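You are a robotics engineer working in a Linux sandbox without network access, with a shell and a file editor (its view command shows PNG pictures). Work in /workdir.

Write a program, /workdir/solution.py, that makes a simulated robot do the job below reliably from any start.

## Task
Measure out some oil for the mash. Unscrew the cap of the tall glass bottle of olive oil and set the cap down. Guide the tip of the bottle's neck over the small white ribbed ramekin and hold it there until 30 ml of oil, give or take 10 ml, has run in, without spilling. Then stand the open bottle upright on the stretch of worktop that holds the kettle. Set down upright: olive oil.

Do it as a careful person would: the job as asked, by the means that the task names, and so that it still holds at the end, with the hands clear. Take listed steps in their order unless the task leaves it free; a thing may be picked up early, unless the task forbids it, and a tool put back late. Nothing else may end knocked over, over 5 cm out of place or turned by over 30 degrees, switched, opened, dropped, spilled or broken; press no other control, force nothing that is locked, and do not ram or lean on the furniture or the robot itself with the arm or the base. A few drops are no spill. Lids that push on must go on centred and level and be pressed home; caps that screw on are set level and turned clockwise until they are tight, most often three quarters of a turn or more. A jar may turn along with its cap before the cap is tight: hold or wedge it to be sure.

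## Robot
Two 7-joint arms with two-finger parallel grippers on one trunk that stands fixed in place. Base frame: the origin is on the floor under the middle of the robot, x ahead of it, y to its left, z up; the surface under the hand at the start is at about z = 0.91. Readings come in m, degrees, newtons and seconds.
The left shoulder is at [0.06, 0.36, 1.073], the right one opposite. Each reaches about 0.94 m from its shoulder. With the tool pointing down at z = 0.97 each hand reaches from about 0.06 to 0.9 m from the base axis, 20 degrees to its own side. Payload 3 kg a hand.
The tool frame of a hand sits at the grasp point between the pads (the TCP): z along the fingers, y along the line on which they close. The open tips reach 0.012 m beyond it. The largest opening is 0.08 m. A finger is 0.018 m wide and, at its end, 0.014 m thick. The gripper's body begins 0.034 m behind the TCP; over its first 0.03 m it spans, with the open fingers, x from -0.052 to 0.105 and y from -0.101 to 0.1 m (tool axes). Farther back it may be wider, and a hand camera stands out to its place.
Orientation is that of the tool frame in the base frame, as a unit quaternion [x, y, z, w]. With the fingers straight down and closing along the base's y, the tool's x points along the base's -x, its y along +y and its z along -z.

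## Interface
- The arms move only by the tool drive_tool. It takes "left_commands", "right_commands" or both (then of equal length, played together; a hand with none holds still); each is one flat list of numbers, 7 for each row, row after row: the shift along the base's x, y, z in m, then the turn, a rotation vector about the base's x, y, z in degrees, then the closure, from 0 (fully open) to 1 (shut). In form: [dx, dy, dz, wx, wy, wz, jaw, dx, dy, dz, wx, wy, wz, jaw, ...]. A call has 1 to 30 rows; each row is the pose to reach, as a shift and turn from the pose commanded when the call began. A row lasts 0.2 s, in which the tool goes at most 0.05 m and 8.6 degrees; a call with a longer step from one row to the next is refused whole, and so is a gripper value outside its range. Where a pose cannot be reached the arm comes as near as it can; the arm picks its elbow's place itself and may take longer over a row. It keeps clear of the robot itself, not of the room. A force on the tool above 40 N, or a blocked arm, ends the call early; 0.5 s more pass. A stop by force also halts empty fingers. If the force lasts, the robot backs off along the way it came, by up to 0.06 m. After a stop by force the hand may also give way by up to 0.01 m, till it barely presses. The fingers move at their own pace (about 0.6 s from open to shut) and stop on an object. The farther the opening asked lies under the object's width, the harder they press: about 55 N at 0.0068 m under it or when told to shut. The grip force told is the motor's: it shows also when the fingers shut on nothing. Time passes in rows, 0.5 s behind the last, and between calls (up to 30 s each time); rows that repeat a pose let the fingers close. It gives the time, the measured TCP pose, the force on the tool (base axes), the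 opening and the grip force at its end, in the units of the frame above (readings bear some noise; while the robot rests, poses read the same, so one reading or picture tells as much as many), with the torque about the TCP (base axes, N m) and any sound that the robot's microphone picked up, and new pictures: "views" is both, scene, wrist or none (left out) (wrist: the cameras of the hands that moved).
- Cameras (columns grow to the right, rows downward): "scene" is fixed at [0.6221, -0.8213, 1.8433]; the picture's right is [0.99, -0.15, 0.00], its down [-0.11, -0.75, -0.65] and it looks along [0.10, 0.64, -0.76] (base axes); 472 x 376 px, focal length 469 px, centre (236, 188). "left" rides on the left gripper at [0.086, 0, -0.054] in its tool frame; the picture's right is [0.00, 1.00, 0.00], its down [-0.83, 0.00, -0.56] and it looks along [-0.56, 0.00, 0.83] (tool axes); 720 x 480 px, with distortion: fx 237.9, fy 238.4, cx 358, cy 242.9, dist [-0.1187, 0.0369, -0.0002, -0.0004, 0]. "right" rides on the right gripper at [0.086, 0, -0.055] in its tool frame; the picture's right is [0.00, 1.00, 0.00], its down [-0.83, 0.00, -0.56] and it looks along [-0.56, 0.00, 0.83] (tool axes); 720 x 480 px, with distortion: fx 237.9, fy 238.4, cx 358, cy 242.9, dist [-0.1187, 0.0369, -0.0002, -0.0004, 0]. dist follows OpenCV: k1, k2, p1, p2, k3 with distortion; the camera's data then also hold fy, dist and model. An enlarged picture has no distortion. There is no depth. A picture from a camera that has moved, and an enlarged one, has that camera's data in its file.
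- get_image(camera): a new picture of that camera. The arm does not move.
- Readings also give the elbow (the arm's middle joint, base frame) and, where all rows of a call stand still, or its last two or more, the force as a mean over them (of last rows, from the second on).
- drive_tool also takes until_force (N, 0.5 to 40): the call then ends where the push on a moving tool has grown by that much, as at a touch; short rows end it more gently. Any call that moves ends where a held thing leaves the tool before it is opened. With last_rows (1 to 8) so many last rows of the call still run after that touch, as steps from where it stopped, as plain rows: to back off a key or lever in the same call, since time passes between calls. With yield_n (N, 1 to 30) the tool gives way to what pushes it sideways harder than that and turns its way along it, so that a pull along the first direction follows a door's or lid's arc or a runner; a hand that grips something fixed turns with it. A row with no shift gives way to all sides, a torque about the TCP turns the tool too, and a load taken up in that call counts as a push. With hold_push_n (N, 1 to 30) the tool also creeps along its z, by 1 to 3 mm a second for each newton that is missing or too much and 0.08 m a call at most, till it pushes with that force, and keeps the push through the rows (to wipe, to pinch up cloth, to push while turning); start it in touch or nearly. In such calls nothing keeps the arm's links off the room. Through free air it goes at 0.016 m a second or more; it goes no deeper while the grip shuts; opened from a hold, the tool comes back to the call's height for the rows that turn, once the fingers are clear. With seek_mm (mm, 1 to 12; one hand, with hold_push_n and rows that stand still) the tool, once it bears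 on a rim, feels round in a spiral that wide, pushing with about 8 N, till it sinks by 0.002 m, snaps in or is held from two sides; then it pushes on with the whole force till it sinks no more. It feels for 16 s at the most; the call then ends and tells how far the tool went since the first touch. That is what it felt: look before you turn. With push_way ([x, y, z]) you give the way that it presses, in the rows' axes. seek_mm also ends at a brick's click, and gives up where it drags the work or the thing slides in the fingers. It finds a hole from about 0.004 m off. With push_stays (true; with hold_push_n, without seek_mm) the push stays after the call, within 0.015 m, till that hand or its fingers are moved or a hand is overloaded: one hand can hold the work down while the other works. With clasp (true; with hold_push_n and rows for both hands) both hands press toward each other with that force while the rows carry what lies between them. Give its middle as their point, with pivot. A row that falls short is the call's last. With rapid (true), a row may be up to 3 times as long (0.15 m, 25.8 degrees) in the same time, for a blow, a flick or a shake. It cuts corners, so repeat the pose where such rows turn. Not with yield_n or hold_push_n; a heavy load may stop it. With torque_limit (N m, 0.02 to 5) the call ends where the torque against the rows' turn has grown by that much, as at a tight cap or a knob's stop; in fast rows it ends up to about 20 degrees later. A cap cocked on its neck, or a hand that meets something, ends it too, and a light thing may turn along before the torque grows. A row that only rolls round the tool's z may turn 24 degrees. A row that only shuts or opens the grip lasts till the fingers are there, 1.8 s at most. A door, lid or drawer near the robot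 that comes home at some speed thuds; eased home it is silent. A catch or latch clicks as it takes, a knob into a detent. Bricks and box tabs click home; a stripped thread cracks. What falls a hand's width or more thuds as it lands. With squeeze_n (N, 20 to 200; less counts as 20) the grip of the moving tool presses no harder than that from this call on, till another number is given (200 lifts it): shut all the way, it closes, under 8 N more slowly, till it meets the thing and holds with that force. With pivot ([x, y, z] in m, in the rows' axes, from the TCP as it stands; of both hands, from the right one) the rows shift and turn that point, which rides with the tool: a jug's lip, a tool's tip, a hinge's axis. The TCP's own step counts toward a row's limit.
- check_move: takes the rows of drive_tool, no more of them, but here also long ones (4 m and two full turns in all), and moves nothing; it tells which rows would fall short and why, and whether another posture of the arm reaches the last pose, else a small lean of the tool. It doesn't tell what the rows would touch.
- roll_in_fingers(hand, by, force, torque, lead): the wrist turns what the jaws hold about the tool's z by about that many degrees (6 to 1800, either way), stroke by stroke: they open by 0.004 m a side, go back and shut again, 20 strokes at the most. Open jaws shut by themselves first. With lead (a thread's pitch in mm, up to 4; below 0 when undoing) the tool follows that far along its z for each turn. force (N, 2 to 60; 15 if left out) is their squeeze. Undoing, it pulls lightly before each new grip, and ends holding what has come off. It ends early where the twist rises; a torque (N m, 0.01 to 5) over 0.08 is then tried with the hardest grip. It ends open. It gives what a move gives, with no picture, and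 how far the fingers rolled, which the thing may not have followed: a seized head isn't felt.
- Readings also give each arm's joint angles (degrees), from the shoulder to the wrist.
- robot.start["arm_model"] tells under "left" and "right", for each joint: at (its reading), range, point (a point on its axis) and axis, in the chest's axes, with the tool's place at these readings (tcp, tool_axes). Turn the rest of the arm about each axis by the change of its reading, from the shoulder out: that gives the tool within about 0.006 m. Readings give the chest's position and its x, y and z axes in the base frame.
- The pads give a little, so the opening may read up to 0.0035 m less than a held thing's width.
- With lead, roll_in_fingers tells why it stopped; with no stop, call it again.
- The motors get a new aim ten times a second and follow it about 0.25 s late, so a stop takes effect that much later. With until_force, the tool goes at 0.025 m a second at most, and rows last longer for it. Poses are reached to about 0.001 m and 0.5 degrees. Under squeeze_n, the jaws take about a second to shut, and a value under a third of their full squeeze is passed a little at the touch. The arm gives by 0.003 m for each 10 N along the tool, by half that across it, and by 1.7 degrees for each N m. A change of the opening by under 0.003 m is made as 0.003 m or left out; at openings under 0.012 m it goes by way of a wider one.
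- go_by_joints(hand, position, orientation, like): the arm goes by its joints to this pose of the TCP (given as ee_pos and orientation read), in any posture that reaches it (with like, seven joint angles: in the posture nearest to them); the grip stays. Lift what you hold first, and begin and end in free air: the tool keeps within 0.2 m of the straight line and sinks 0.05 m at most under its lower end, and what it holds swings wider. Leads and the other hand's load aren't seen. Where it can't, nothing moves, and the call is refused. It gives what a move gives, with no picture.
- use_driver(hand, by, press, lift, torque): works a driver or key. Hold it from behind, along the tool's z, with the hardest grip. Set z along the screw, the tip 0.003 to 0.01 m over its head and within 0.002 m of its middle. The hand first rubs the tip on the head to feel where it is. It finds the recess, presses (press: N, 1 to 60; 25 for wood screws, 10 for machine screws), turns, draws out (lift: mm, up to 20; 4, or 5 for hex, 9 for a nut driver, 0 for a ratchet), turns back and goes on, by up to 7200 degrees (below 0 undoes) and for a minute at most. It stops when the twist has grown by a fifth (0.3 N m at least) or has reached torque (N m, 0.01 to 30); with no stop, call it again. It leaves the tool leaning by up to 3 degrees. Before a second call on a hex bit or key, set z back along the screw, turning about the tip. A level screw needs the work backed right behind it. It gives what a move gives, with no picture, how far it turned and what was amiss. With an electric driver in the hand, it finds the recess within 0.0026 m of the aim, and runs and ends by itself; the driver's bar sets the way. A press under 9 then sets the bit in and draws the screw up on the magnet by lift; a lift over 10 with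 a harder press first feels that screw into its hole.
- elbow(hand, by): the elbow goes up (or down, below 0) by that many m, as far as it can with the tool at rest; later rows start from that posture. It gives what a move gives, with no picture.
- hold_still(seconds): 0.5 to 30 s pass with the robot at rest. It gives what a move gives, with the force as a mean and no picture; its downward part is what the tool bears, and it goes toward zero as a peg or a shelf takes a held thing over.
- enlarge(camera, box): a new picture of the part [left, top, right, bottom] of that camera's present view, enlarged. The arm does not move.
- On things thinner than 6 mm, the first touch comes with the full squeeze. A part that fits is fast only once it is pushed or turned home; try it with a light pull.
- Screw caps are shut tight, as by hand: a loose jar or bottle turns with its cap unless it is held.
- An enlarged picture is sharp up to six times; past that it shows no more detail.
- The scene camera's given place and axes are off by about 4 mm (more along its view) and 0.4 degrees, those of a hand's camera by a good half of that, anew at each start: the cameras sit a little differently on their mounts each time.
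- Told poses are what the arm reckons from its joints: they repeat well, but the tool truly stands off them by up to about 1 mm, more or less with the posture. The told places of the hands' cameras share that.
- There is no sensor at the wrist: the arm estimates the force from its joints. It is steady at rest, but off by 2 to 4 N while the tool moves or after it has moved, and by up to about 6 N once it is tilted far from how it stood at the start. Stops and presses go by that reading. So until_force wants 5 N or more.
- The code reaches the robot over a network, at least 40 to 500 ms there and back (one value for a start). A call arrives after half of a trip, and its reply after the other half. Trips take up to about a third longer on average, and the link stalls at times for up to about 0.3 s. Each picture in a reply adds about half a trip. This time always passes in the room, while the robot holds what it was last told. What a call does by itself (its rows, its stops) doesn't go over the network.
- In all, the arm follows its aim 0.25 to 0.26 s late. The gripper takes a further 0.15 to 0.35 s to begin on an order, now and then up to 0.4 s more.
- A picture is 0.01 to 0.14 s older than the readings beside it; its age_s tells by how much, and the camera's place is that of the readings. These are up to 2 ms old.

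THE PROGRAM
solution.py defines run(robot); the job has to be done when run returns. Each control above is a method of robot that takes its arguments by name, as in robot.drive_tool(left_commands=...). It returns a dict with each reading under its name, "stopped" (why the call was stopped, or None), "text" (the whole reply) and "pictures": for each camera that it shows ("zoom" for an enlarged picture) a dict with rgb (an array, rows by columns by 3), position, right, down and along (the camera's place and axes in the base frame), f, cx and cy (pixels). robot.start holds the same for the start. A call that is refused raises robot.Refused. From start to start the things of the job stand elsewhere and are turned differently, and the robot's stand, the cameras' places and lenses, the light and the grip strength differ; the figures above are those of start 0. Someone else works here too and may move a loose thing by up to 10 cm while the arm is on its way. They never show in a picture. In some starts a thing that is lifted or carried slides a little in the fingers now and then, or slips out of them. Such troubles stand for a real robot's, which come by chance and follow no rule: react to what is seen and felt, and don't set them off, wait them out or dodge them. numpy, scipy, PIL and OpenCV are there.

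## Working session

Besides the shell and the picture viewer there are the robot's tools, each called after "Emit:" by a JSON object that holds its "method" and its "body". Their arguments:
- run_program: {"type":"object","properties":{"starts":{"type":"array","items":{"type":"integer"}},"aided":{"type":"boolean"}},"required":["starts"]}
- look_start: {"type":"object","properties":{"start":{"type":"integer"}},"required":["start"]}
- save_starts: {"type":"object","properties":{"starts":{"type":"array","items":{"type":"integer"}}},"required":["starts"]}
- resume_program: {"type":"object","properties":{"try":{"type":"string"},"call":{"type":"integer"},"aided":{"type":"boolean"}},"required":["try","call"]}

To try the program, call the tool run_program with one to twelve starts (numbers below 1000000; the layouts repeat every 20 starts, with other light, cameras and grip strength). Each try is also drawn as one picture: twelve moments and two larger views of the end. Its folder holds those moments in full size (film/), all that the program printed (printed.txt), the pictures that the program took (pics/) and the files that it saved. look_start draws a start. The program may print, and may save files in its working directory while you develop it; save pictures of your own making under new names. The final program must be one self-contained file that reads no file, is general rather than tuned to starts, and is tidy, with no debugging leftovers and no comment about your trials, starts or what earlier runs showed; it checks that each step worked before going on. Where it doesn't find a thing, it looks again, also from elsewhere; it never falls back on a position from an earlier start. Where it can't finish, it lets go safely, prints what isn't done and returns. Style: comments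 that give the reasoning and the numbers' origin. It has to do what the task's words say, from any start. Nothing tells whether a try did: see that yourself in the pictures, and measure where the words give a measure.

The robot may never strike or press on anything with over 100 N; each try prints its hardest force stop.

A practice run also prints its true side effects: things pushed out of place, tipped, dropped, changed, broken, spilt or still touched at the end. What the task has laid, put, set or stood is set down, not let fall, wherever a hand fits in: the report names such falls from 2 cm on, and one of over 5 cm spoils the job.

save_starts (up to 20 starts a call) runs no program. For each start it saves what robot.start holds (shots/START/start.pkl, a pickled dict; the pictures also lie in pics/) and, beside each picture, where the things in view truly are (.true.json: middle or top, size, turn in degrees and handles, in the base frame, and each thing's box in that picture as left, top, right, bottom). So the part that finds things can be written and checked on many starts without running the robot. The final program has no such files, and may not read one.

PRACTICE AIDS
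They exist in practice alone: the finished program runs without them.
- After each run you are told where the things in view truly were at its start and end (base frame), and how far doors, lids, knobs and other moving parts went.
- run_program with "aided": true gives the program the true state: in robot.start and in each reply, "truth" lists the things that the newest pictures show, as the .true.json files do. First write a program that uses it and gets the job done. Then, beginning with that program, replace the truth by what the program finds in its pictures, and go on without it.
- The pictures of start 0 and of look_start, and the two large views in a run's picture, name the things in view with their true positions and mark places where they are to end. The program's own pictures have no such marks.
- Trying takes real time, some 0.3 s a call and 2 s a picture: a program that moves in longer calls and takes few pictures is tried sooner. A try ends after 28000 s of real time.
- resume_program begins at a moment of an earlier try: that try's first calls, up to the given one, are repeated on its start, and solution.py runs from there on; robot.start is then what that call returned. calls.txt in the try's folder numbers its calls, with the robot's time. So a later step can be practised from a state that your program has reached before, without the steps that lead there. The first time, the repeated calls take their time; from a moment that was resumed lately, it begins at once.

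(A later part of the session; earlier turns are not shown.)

```bash
cd /workdir; python3 dev/sum.py 032 | grep -v Done: | cut -c1-560
```

```text
== 032_start38 cpu 9.2 conf 0.49 tumerr 6 tum:l:0.71 bot:r:0.44 ram:r:0.90 c:7mm:0.73 w:2:0.94 w:3:0.93 w:2:0.89 c:1mm:0.69 
  #43 ANEW: the bottle now stands where there is room to work. bot:r:0.23 bot:l:0.89 ram:r:0.91 c:8mm:0.65 bias:2,0:0.47 cap:0.60 cap:0.69 w:3:0.55 cap:0.60 gauge:0.89/0.96 c:3mm:0.59 
  hold h 0.119..0.122 pitch -1..0 score>=0.31  oil |94.0° 1 8 13 13 16 18 21 22 23 23 |94.6° 24 27 29 =29.6
== 032_start39 cpu 5.3 conf 0.81 tumerr 4 tum:l:0.51 bot:r:0.82 ram:r:0.90 c:6mm:0.72 w:92:0.34 w:130:0.33 w:125:0.35 c:4mm:0.71 
  #44 ANEW: the bottle now stands where there is room to work. bot:r:0.29 bot:l:0.83 ram:r:0.90 c:10mm:0.48 bias:1,0:0.51 cap:0.64 cap:0.77 w:4:0.64 cap:0.66 gauge:0.95/0.95 c:2mm:0.51 
  hold h 0.119..0.121 pitch -1..-0 score>=0.35  oil |95.2° 6 11 13 13 17 18 18 |95.8° 19 23 25 29 =27.8
== 032_start40 cpu 5.2 conf 0.78 tumerr 3 tum:l:0.78 bot:r:0.79 ram:r:0.89 c:6mm:0.83 w:1:0.52 w:45:0.36 w:69:0.33 w:125:0.36 w:118:0.35 c:3mm:0.89 
  #49 ANEW: the bottle now stands where there is room to work. bot:r:0.80 ram:r:0.89 c:5mm:0.48 bias:6,-0:0.43 cap:0.59 cap:0.71 w:122:0.45 cap:0.44 gauge:0.87/0.82 c:3mm:0.46 
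  hold h 0.119..0.122 pitch -1..0 score>=0.28  oil |93.4° 4 10 13 17 19 22 24 25 25 =26.5
== 032_start41 cpu 2.5 conf 0.9 tumerr 4 tum:l:0.59 bot:r:0.78 ram:r:0.91 c:8mm:0.58 bias:3,-0:0.47 cap:0.57 cap:0.89 w:89:0.46 cap:0.78 gauge:0.85/0.89 
  #62 ANEW: the bottle slid in the fingers. ram:r:0.84 c:8mm:0.61 c:4mm:0.59 bias:3,-2:0.47 gauge:0.86/0.81 c:3mm:0.60 
  hold h 0.119..0.159 pitch -1..2 score>=0.43  oil |95.2° 3 9 13 21 23 26 28 30 =30.0
== 032_start42 cpu 5.3 conf 0.83 tumerr 1 tum:l:0.78 bot:r:0.90 ram:r:0.91 c:6mm:0.74 w:6:0.89 w:7:0.89 w:7:0.90 w:7:0.90 w:6:0.89 c:2mm:0.72 
  #49 ANEW: the bottle now stands where there is room to work. bot:r:0.36 bot:l:0.44 ram:r:0.91 c:9mm:0.51 bias:3,-1:0.47 cap:0.67 cap:0.83 w:82:0.34 cap:0.61 
  #108 ANEW: the right arm left its way: another posture. ram:s:0.32 ram:r:0.77 gauge:0.57/0.80 c:2mm:0.51 
  hold h 0.119..0.121 pitch -1..0 score>=0.36  oil |94.6° 2 8 12 13 13 |95.2° 16 19 23 25 26 28 30 =30.9
== 032_start43 cpu 2.0 conf 0.87 tumerr 4 tum:l:0.86 bot:r:0.20 bot:l:0.58 ram:r:0.89 c:8mm:0.68 bias:0,2:0.49 cap:0.49 cap:0.86 w:99:0.27 cap:0.72 gauge:0.91/0.89 c:2mm:0.70 
  hold h 0.120..0.121 pitch -0..1 score>=0.43  oil |95.2° 8 16 21 24 29 =30.5
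== 032_start44 cpu 5.6 conf 0.72 tumerr 1 tum:l:0.84 bot:r:0.86 ram:r:0.91 c:1mm:0.75 w:106:0.23 w:103:0.28 w:1:0.56 w:0:0.75 w:1:0.74 w:1:0.83 w:0:0.88 w:1:0.92 w:1:0.90 c:1mm:0.78 
  #58 ANEW: the bottle now stands where there is room to work. bot:r:0.90 ram:r:0.91 c:9mm:0.67 bias:1,3:0.50 cap:0.46 cap:0.90 w:11:0.58 cap:0.67 gauge:0.79/0.71 c:3mm:0.68 
  hold h 0.120..0.122 pitch -0..1 score>=0.41  oil |94.6° 4 11 14 19 22 25 24 25 =27.4
== 032_start53 cpu 5.8 conf 0.88 tumerr 4 tum:l:0.56 bot:r:0.66 ram:r:0.90 c:8mm:0.79 w:0:0.71 w:1:0.78 w:1:0.89 w:1:0.89 w:1:0.90 w:1:0.90 w:1:0.80 c:3mm:0.83 
  #53 ANEW: the bottle now stands where there is room to work. bot:r:0.23 bot:l:0.88 ram:r:0.90 c:4mm:0.70 bias:1,1:0.50 cap:0.58 cap:0.89 w:5:0.33 cap:0.68 gauge:0.65/0.71 c:3mm:0.71 
  hold h 0.119..0.121 pitch -1..0 score>=0.39  oil |94.0° 2 11 13 15 17 21 23 24 28 28 28 =29.6
== 032_start56 cpu 5.3 conf 0.88 tumerr 4 tum:l:0.48 bot:r:0.45 ram:r:0.91 c:4mm:0.80 w:2:0.89 w:3:0.89 w:2:0.89 w:2:0.89 w:2:0.89 w:3:0.89 w:3:0.89 c:0mm:0.81 
  #52 ANEW: the bottle now stands where there is room to work. bot:r:0.13 bot:l:0.70 ram:r:0.90 c:8mm:0.64 bias:1,3:0.49 cap:0.70 cap:0.88 w:85:0.47 
  #96 ANEW: the ramekin has been moved. ram:s:0.33 c:4mm:0.64 ram:r:0.91 
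  #116 166.4 take_bottle/grip/jaws drive r [0.5457, -0.2799, 1 TEXT heard: thud c:2mm:0.62 bias:1,-2:0.41 w:80:0.40 
  #133 192.6 set_cap_down drive r [0.5523, -0.2522, 0.9597] F[2.3, 0.7, 1.2] gap 0.0614 q[5, 1, 7, 136, -1, 42,  STOP stopped in row 4 (right hand): the force on the tool passed its limit at 43 N (the readings are from after the stop); the commanded pose is now  
  #133 ANEW: the right hand fell short: stopped in row 4 (right hand): the force on the tool passed its limit at 43 N (the readings are from after the stop); the commanded pose is now the measured o ram:l:0.89 c:4mm:0.61 c:4mm:0.67 bias:1,0:0.46 w:5:0.61 cap:0.00 cap:0.00 cap:0.00 <loose cap scene [ 0.527 -0.279] 0.71> gauge:0.89/0.85 
  #203 ANEW: the bottle slid in the fingers. ram:r:0.97 gauge:0.88/0.91 
  #593 Giving up: there are 6 ml in the ramekin. 
  #593 Traceback (most recent call last): 
  #593   File "solution.py", line 1921, in run 
  #593     job.do() 
  #593     ~~~~~~^^ 
  #593   File "solution.py", line 1336, in do 
  #593     self.carry_on() 
  #593     ~~~~~~~~~~~~~^^ 
  #593   File "solution.py", line 1357, in carry_on 
  #593     self.pour() 
  #593     ~~~~~~~~~^^ 
  #593   File "solution.py", line 1854, in pour 
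  #593     raise Failed(f"there are {self.oil:.0f} ml in the ramekin") 
  #593 <run_path>.Failed: there are 6 ml in the ramekin w:6:0.87 w:5:0.86 w:7:0.72 c:2mm:0.77 
  #619 Not done: measuring the oil (6 ml so far); standing the bottle.
  hold h 0.119..0.141 pitch -1..8 score>=0.37  oil |110.8° 1 |111.4° 2 2 3 3 =3.7 |110.4° 4 5 4 |111.0° 5 5 5 5 |111.6° 5 5 5 5 =5.3 |110.6° 6 6 6 |111.2° 6 6 6 6 |111.8° 6 6 6 6 =6.2 |110.8° 6 6 6 |111.4° 6 6 6 6 =6.1
== 032_start73 cpu 5.8 conf 0.89 tumerr 2 tum:l:0.41 bot:r:0.55 ram:r:0.90 c:11mm:0.83 w:125:0.26 w:1:0.78 w:1:0.71 w:1:0.83 w:1:0.89 w:0:0.85 w:2:0.68 c:4mm:0.86 
  #57 ANEW: the bottle now stands where there is room to work. bot:r:0.18 bot:l:0.82 ram:r:0.90 c:5mm:0.60 bias:3,-3:0.30 cap:0.53 cap:0.91 w:113:0.42 cap:0.89 gauge:0.65/0.69 c:1mm:0.63 
  hold h 0.118..0.119 pitch -1..-0 score>=0.31  oil |94.6° 2 7 10 13 13 14 |95.2° 18 19 22 25 26 28 29 =29.6
```

View /workdir/runs/032_start56/film.png

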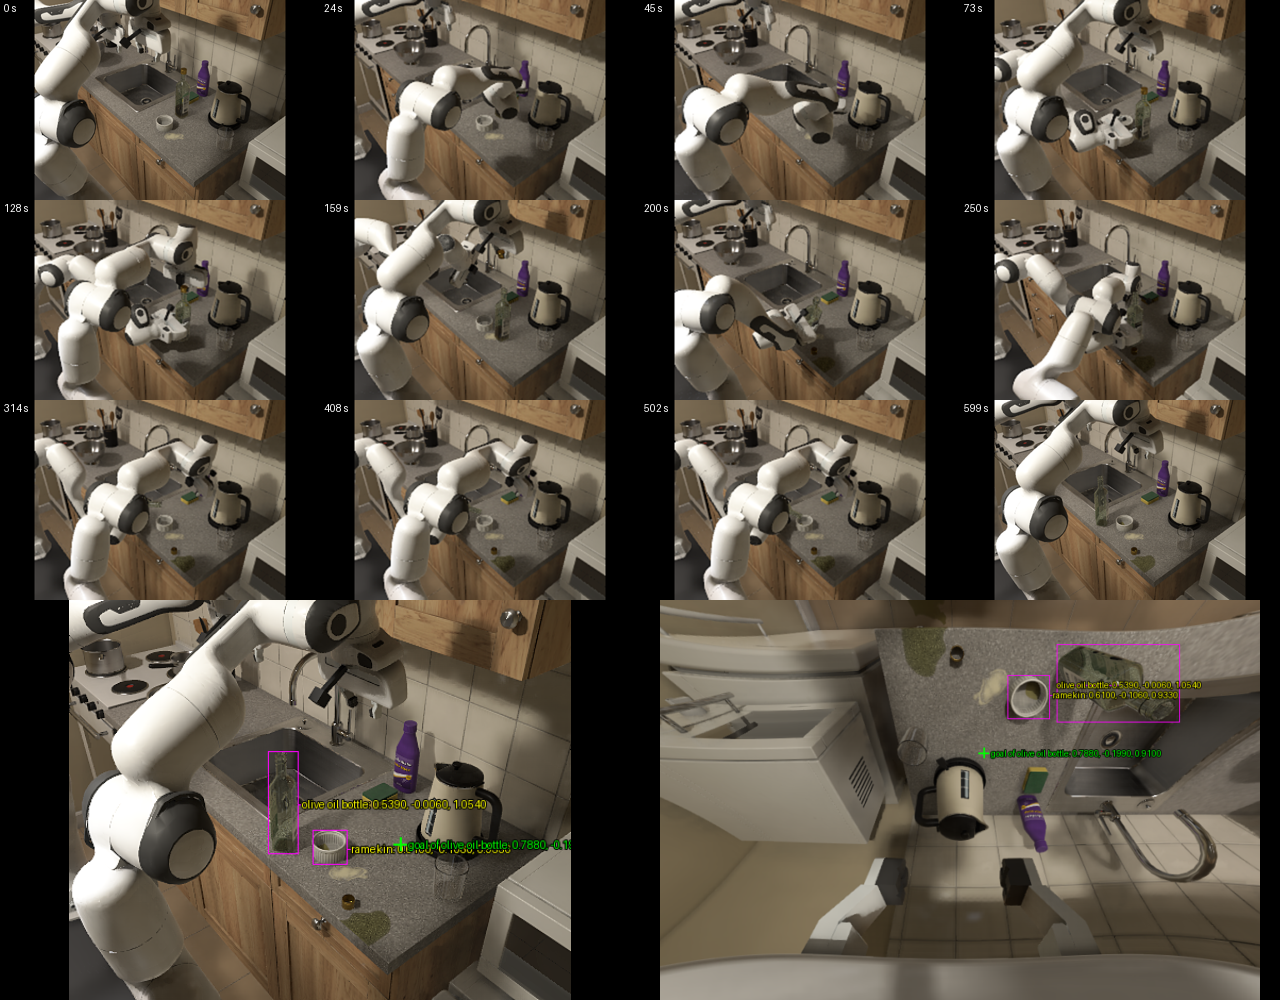

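```bash
cd /workdir; wc -l dev/src/*.py; sed -n '/^#96 /,/^#136 /p' runs/032_start56/log.txt | cut -c1-220 | head -90
```

```text
    48 dev/src/00_head.py
    63 dev/src/10_geom.py
   118 dev/src/20_arm.py
    77 dev/src/30_world.py
   390 dev/src/40_vision.py
   452 dev/src/50_plan.py
   113 dev/src/60_rig.py
   668 dev/src/70_job.py
  1929 total
#96  set_cap_down get_i right
      TRUE lid (0.724, -0.018, 0.975, -139.0, 0)
DEV watch 0.085 0.47
Planning anew: the ramekin has been moved.
#97  take_stock/locate_ramekin enlar scene
      TRUE lid (0.724, -0.018, 0.976, -139.0, 0)
#98  take_stock/locate_ramekin enlar scene
DEV ramekin scene [ 0.6075 -0.052 ] 0.33
#99 138.9 park/travel/hop go_by r [0.7188, -0.0424, 1.0983] F[2.9, 0.7, -1.3] gap 0.0318 q[24, 31, 3, 71, -4, 73, -128] dq 0.2 cpu 1.3
      TRUE lid (0.718, -0.042, 1.094, 180.0, 5)
#100 140.7 park/travel/hop go_by r [0.6945, -0.0744, 1.2122] F[1.0, 0.3, -1.8] gap 0.0318 q[20, 21, 7, 73, -9, 78, -85] dq 0.6
      TRUE lid (0.695, -0.074, 1.208, 138.0, 11)
#101 142.5 park/travel/hop go_by r [0.6524, -0.1094, 1.3176] F[4.2, -0.3, -1.5] gap 0.0318 q[19, 10, 9, 74, -14, 83, -43] dq 3.8
      TRUE lid (0.654, -0.109, 1.314, 95.0, 18)
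#102 144.1 park/travel/hop go_by r [0.6092, -0.2033, 1.3701] F[1.7, -0.7, -0.8] gap 0.0318 q[14, 0, 4, 78, -8, 90, -17] dq 4.8
      TRUE olive oil bottle (0.624, -0.224, 1.054, 172.0, 0)
      TRUE lid (0.611, -0.203, 1.366, 60.0, 15)
#103 145.6 park/travel/hop go_by r [0.5455, -0.2797, 1.4151] F[3.1, -0.1, 0.7] gap 0.0318 q[3, -10, 6, 81, -1, 97, 9] dq 0.4
      TRUE olive oil bottle (0.625, -0.224, 1.054, 172.0, 0)
      TRUE lid (0.547, -0.279, 1.411, 25.0, 12)
#104  stand_bottle/put_down/has_slid get_i left
      TRUE olive oil bottle (0.624, -0.224, 1.054, 172.0, 0)
      TRUE lid (0.547, -0.28, 1.411, 25.0, 12)
DEV hold 0.1201 0.0039 0.2 0.49
#105 146.9 locate_ramekin/stand_bottle/put_down drive l [0.6196, -0.2229, 1.0341] F[-3.0, -2.3, -8.4] gap 0.0614 q[46, 38, 10, 90, -125, 59, -44]
      TRUE olive oil bottle (0.625, -0.224, 1.057, 172.0, 0)
#106 149.3 stand_bottle/put_down/touch_down drive l [0.6195, -0.2224, 1.0306] F[-2.5, -1.8, -2.7] gap 0.0614 q[46, 38, 9, 91, -125, 60, -44] STOP stopped in row 9 (left hand): the force on the tool changed by as much as 
      TRUE olive oil bottle (0.624, -0.223, 1.054, 172.0, 0)
#107 150.9 stand_bottle/put_down/jaws drive l [0.6195, -0.2224, 1.0306] F[-2.6, -1.9, -2.4] gap 0.0685 q[46, 38, 9, 91, -125, 60, -44]
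#108 152.7 stand_bottle/put_down/jaws drive l [0.6195, -0.2224, 1.0306] F[-2.7, -1.8, -2.3] gap 0.0800 q[46, 38, 9, 91, -125, 60, -44]
#109 154.7 locate_ramekin/stand_bottle/put_down drive l [0.5507, -0.212, 1.0311] F[-1.4, -3.9, -3.1] gap 0.0800 q[50, 31, 11, 103, -123, 66, -41]
#110  stand_bottle/put_down/bottle_ahead get_i left
DEV centre [ 0.6266 -0.2236] [ 0.0035 -0.001 ] 0.64
#111 157.5 park/travel/hop go_by l [0.3054, -0.2932, 1.1059] F[0.4, -1.6, -2.0] gap 0.0800 q[29, 20, 53, 109, -92, 55, -52] dq 2.1
#112 159.3 park/travel/hop go_by l [0.5519, -0.0716, 1.2504] F[-0.6, -1.9, -3.1] gap 0.0800 q[24, 11, 31, 88, -49, 78, -12] dq 0.3
      TRUE lid (0.547, -0.279, 1.411, 25.0, 12)
#113 161.2 park/travel/hop go_by l [0.5454, 0.1208, 1.4148] F[-0.2, -1.2, -1.2] gap 0.0800 q[10, 1, 19, 68, -6, 101, 28] dq 11.7
#114  take_stock/locate_ramekin/locate_ramekin enlar right
#115  take_stock/locate_ramekin/locate_ramekin enlar right
DEV ramekin right [ 0.6038 -0.1075] 0.91
#116 166.4 take_bottle/grip/jaws drive r [0.5457, -0.2799, 1.4149] F[1.8, -0.3, -1.7] gap 0.0796 q[3, -10, 6, 81, -1, 97, 9] cpu 2.5 TEXT heard: thud
#117 168.6 grip/travel/hop go_by r [0.5636, -0.2952, 1.3929] F[1.7, -1.8, -1.5] gap 0.0796 q[9, -14, 11, 98, -40, 86, -5] dq 0.5
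#118 170.3 grip/travel/hop go_by r [0.5658, -0.2185, 1.4124] F[3.2, -4.8, -0.8] gap 0.0796 q[14, -20, 18, 114, -79, 73, -19] dq 2.1
#119 171.8 grip/travel/hop go_by r [0.5805, -0.1504, 1.247] F[3.1, -3.3, -0.8] gap 0.0796 q[20, -14, 16, 134, -109, 67, -19] dq 0.8
      TRUE lid (0.523, -0.28, 0.92, 157.0, 180)
#120 173.5 grip/travel/hop go_by r [0.5028, -0.1001, 1.0414] F[2.6, -4.0, 0.9] gap 0.0796 q[21, -9, 20, 154, -138, 59, -18] dq 4.7
#121 174.5 grip/travel/hop go_by r [0.5517, -0.2127, 1.0301] F[4.7, -2.7, -1.3] gap 0.0796 q[14, -6, 14, 154, -139, 64, -19] dq 2.3
#122  take_bottle/grip/bottle_ahead get_i right
DEV centre [ 0.6249 -0.2214] [-0.     0.002] 0.62
#123 176.2 take_bottle/grip drive r [0.586, -0.2156, 1.0298] F[0.4, -4.2, 1.0] gap 0.0796 q[12, -2, 12, 149, -142, 63, -19]
#124 177.8 take_bottle/grip drive r [0.6216, -0.2208, 1.0298] F[0.9, -1.8, -0.2] gap 0.0796 q[11, 3, 11, 143, -144, 62, -20]
#125 179.8 take_bottle/grip/jaws drive r [0.6214, -0.2205, 1.0301] F[1.2, -2.9, -0.7] gap 0.0617 q[11, 3, 11, 143, -144, 62, -20]
      TRUE olive oil bottle (0.625, -0.221, 1.054, 172.0, 1)
#126  take_bottle/grip get_i right
DEV bias [ 0.0012 -0.0019] 0.41
#127 184.6 set_cap_down/travel/hop go_by r [0.6235, -0.3224, 1.0309] F[9.3, 7.2, 23.4] gap 0.0616 q[8, 1, 8, 139, -111, 58, -20] dq 4.9 cpu 3.1
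      TRUE olive oil bottle (0.626, -0.334, 1.053, 144.0, 24)
#128 186.2 set_cap_down/travel/hop go_by r [0.5981, -0.3879, 1.001] F[4.1, -1.0, 5.8] gap 0.0620 q[4, 2, 5, 135, -78, 53, -25] dq 10.1
      TRUE olive oil bottle (0.597, -0.412, 1.013, 128.0, 59)
#129 187.8 set_cap_down/travel/hop go_by r [0.5848, -0.4085, 0.9892] F[3.1, 0.5, -5.7] gap 0.0620 q[0, 2, 3, 132, -46, 51, -26] dq 15.1
      TRUE olive oil bottle (0.572, -0.433, 0.991, 127.0, 81)
#130 189.1 travel/travel/hop go_by r [0.5643, -0.3311, 0.9784] F[3.1, -1.7, -6.0] gap 0.0620 q[2, 0, 5, 134, -23, 48, -26] dq 5.1
      TRUE olive oil bottle (0.547, -0.352, 0.973, 167.0, 96)
#131 190.5 travel/travel/hop go_by r [0.5466, -0.2555, 0.9801] F[2.5, -1.5, -3.0] gap 0.0619 q[5, -2, 7, 135, 0, 47, -26] dq 9.8
      TRUE olive oil bottle (0.526, -0.27, 0.969, -135.0, 107)
#132  set_cap_down get_i right
DEV watch 0.080 0.40
#133 192.6 set_cap_down drive r [0.5523, -0.2522, 0.9597] F[2.3, 0.7, 1.2] gap 0.0614 q[5, 1, 7, 136, -1, 42, -24] STOP stopped in row 4 (right hand): the force on the tool passed its limit at 43 N (the readings are from
      TRUE olive oil bottle (0.531, -0.268, 0.961, 49.0, 82)
      TRUE lid (0.524, -0.28, 0.92, 157.0, 177)
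Planning anew: the right hand fell short: stopped in row 4 (right hand): the force on the tool passed its limit at 43 N (the readings are from after the stop); the commanded pose is now the measured one.
#134  take_stock/locate_ramekin enlar left
      TRUE lid (0.523, -0.28, 0.92, 157.0, 178)
#135  take_stock/locate_ramekin enlar left
      TRUE lid (0.523, -0.28, 0.92, 157.0, 177)
DEV ramekin left [ 0.608  -0.1077] 0.89
#136 199.9 right_bottle drive r [0.5551, -0.2195, 1.0642] F[3.9, -3.4, -4.8] gap 0.0614 q[-10, -15, 34, 154, -144, 53, 9]
```

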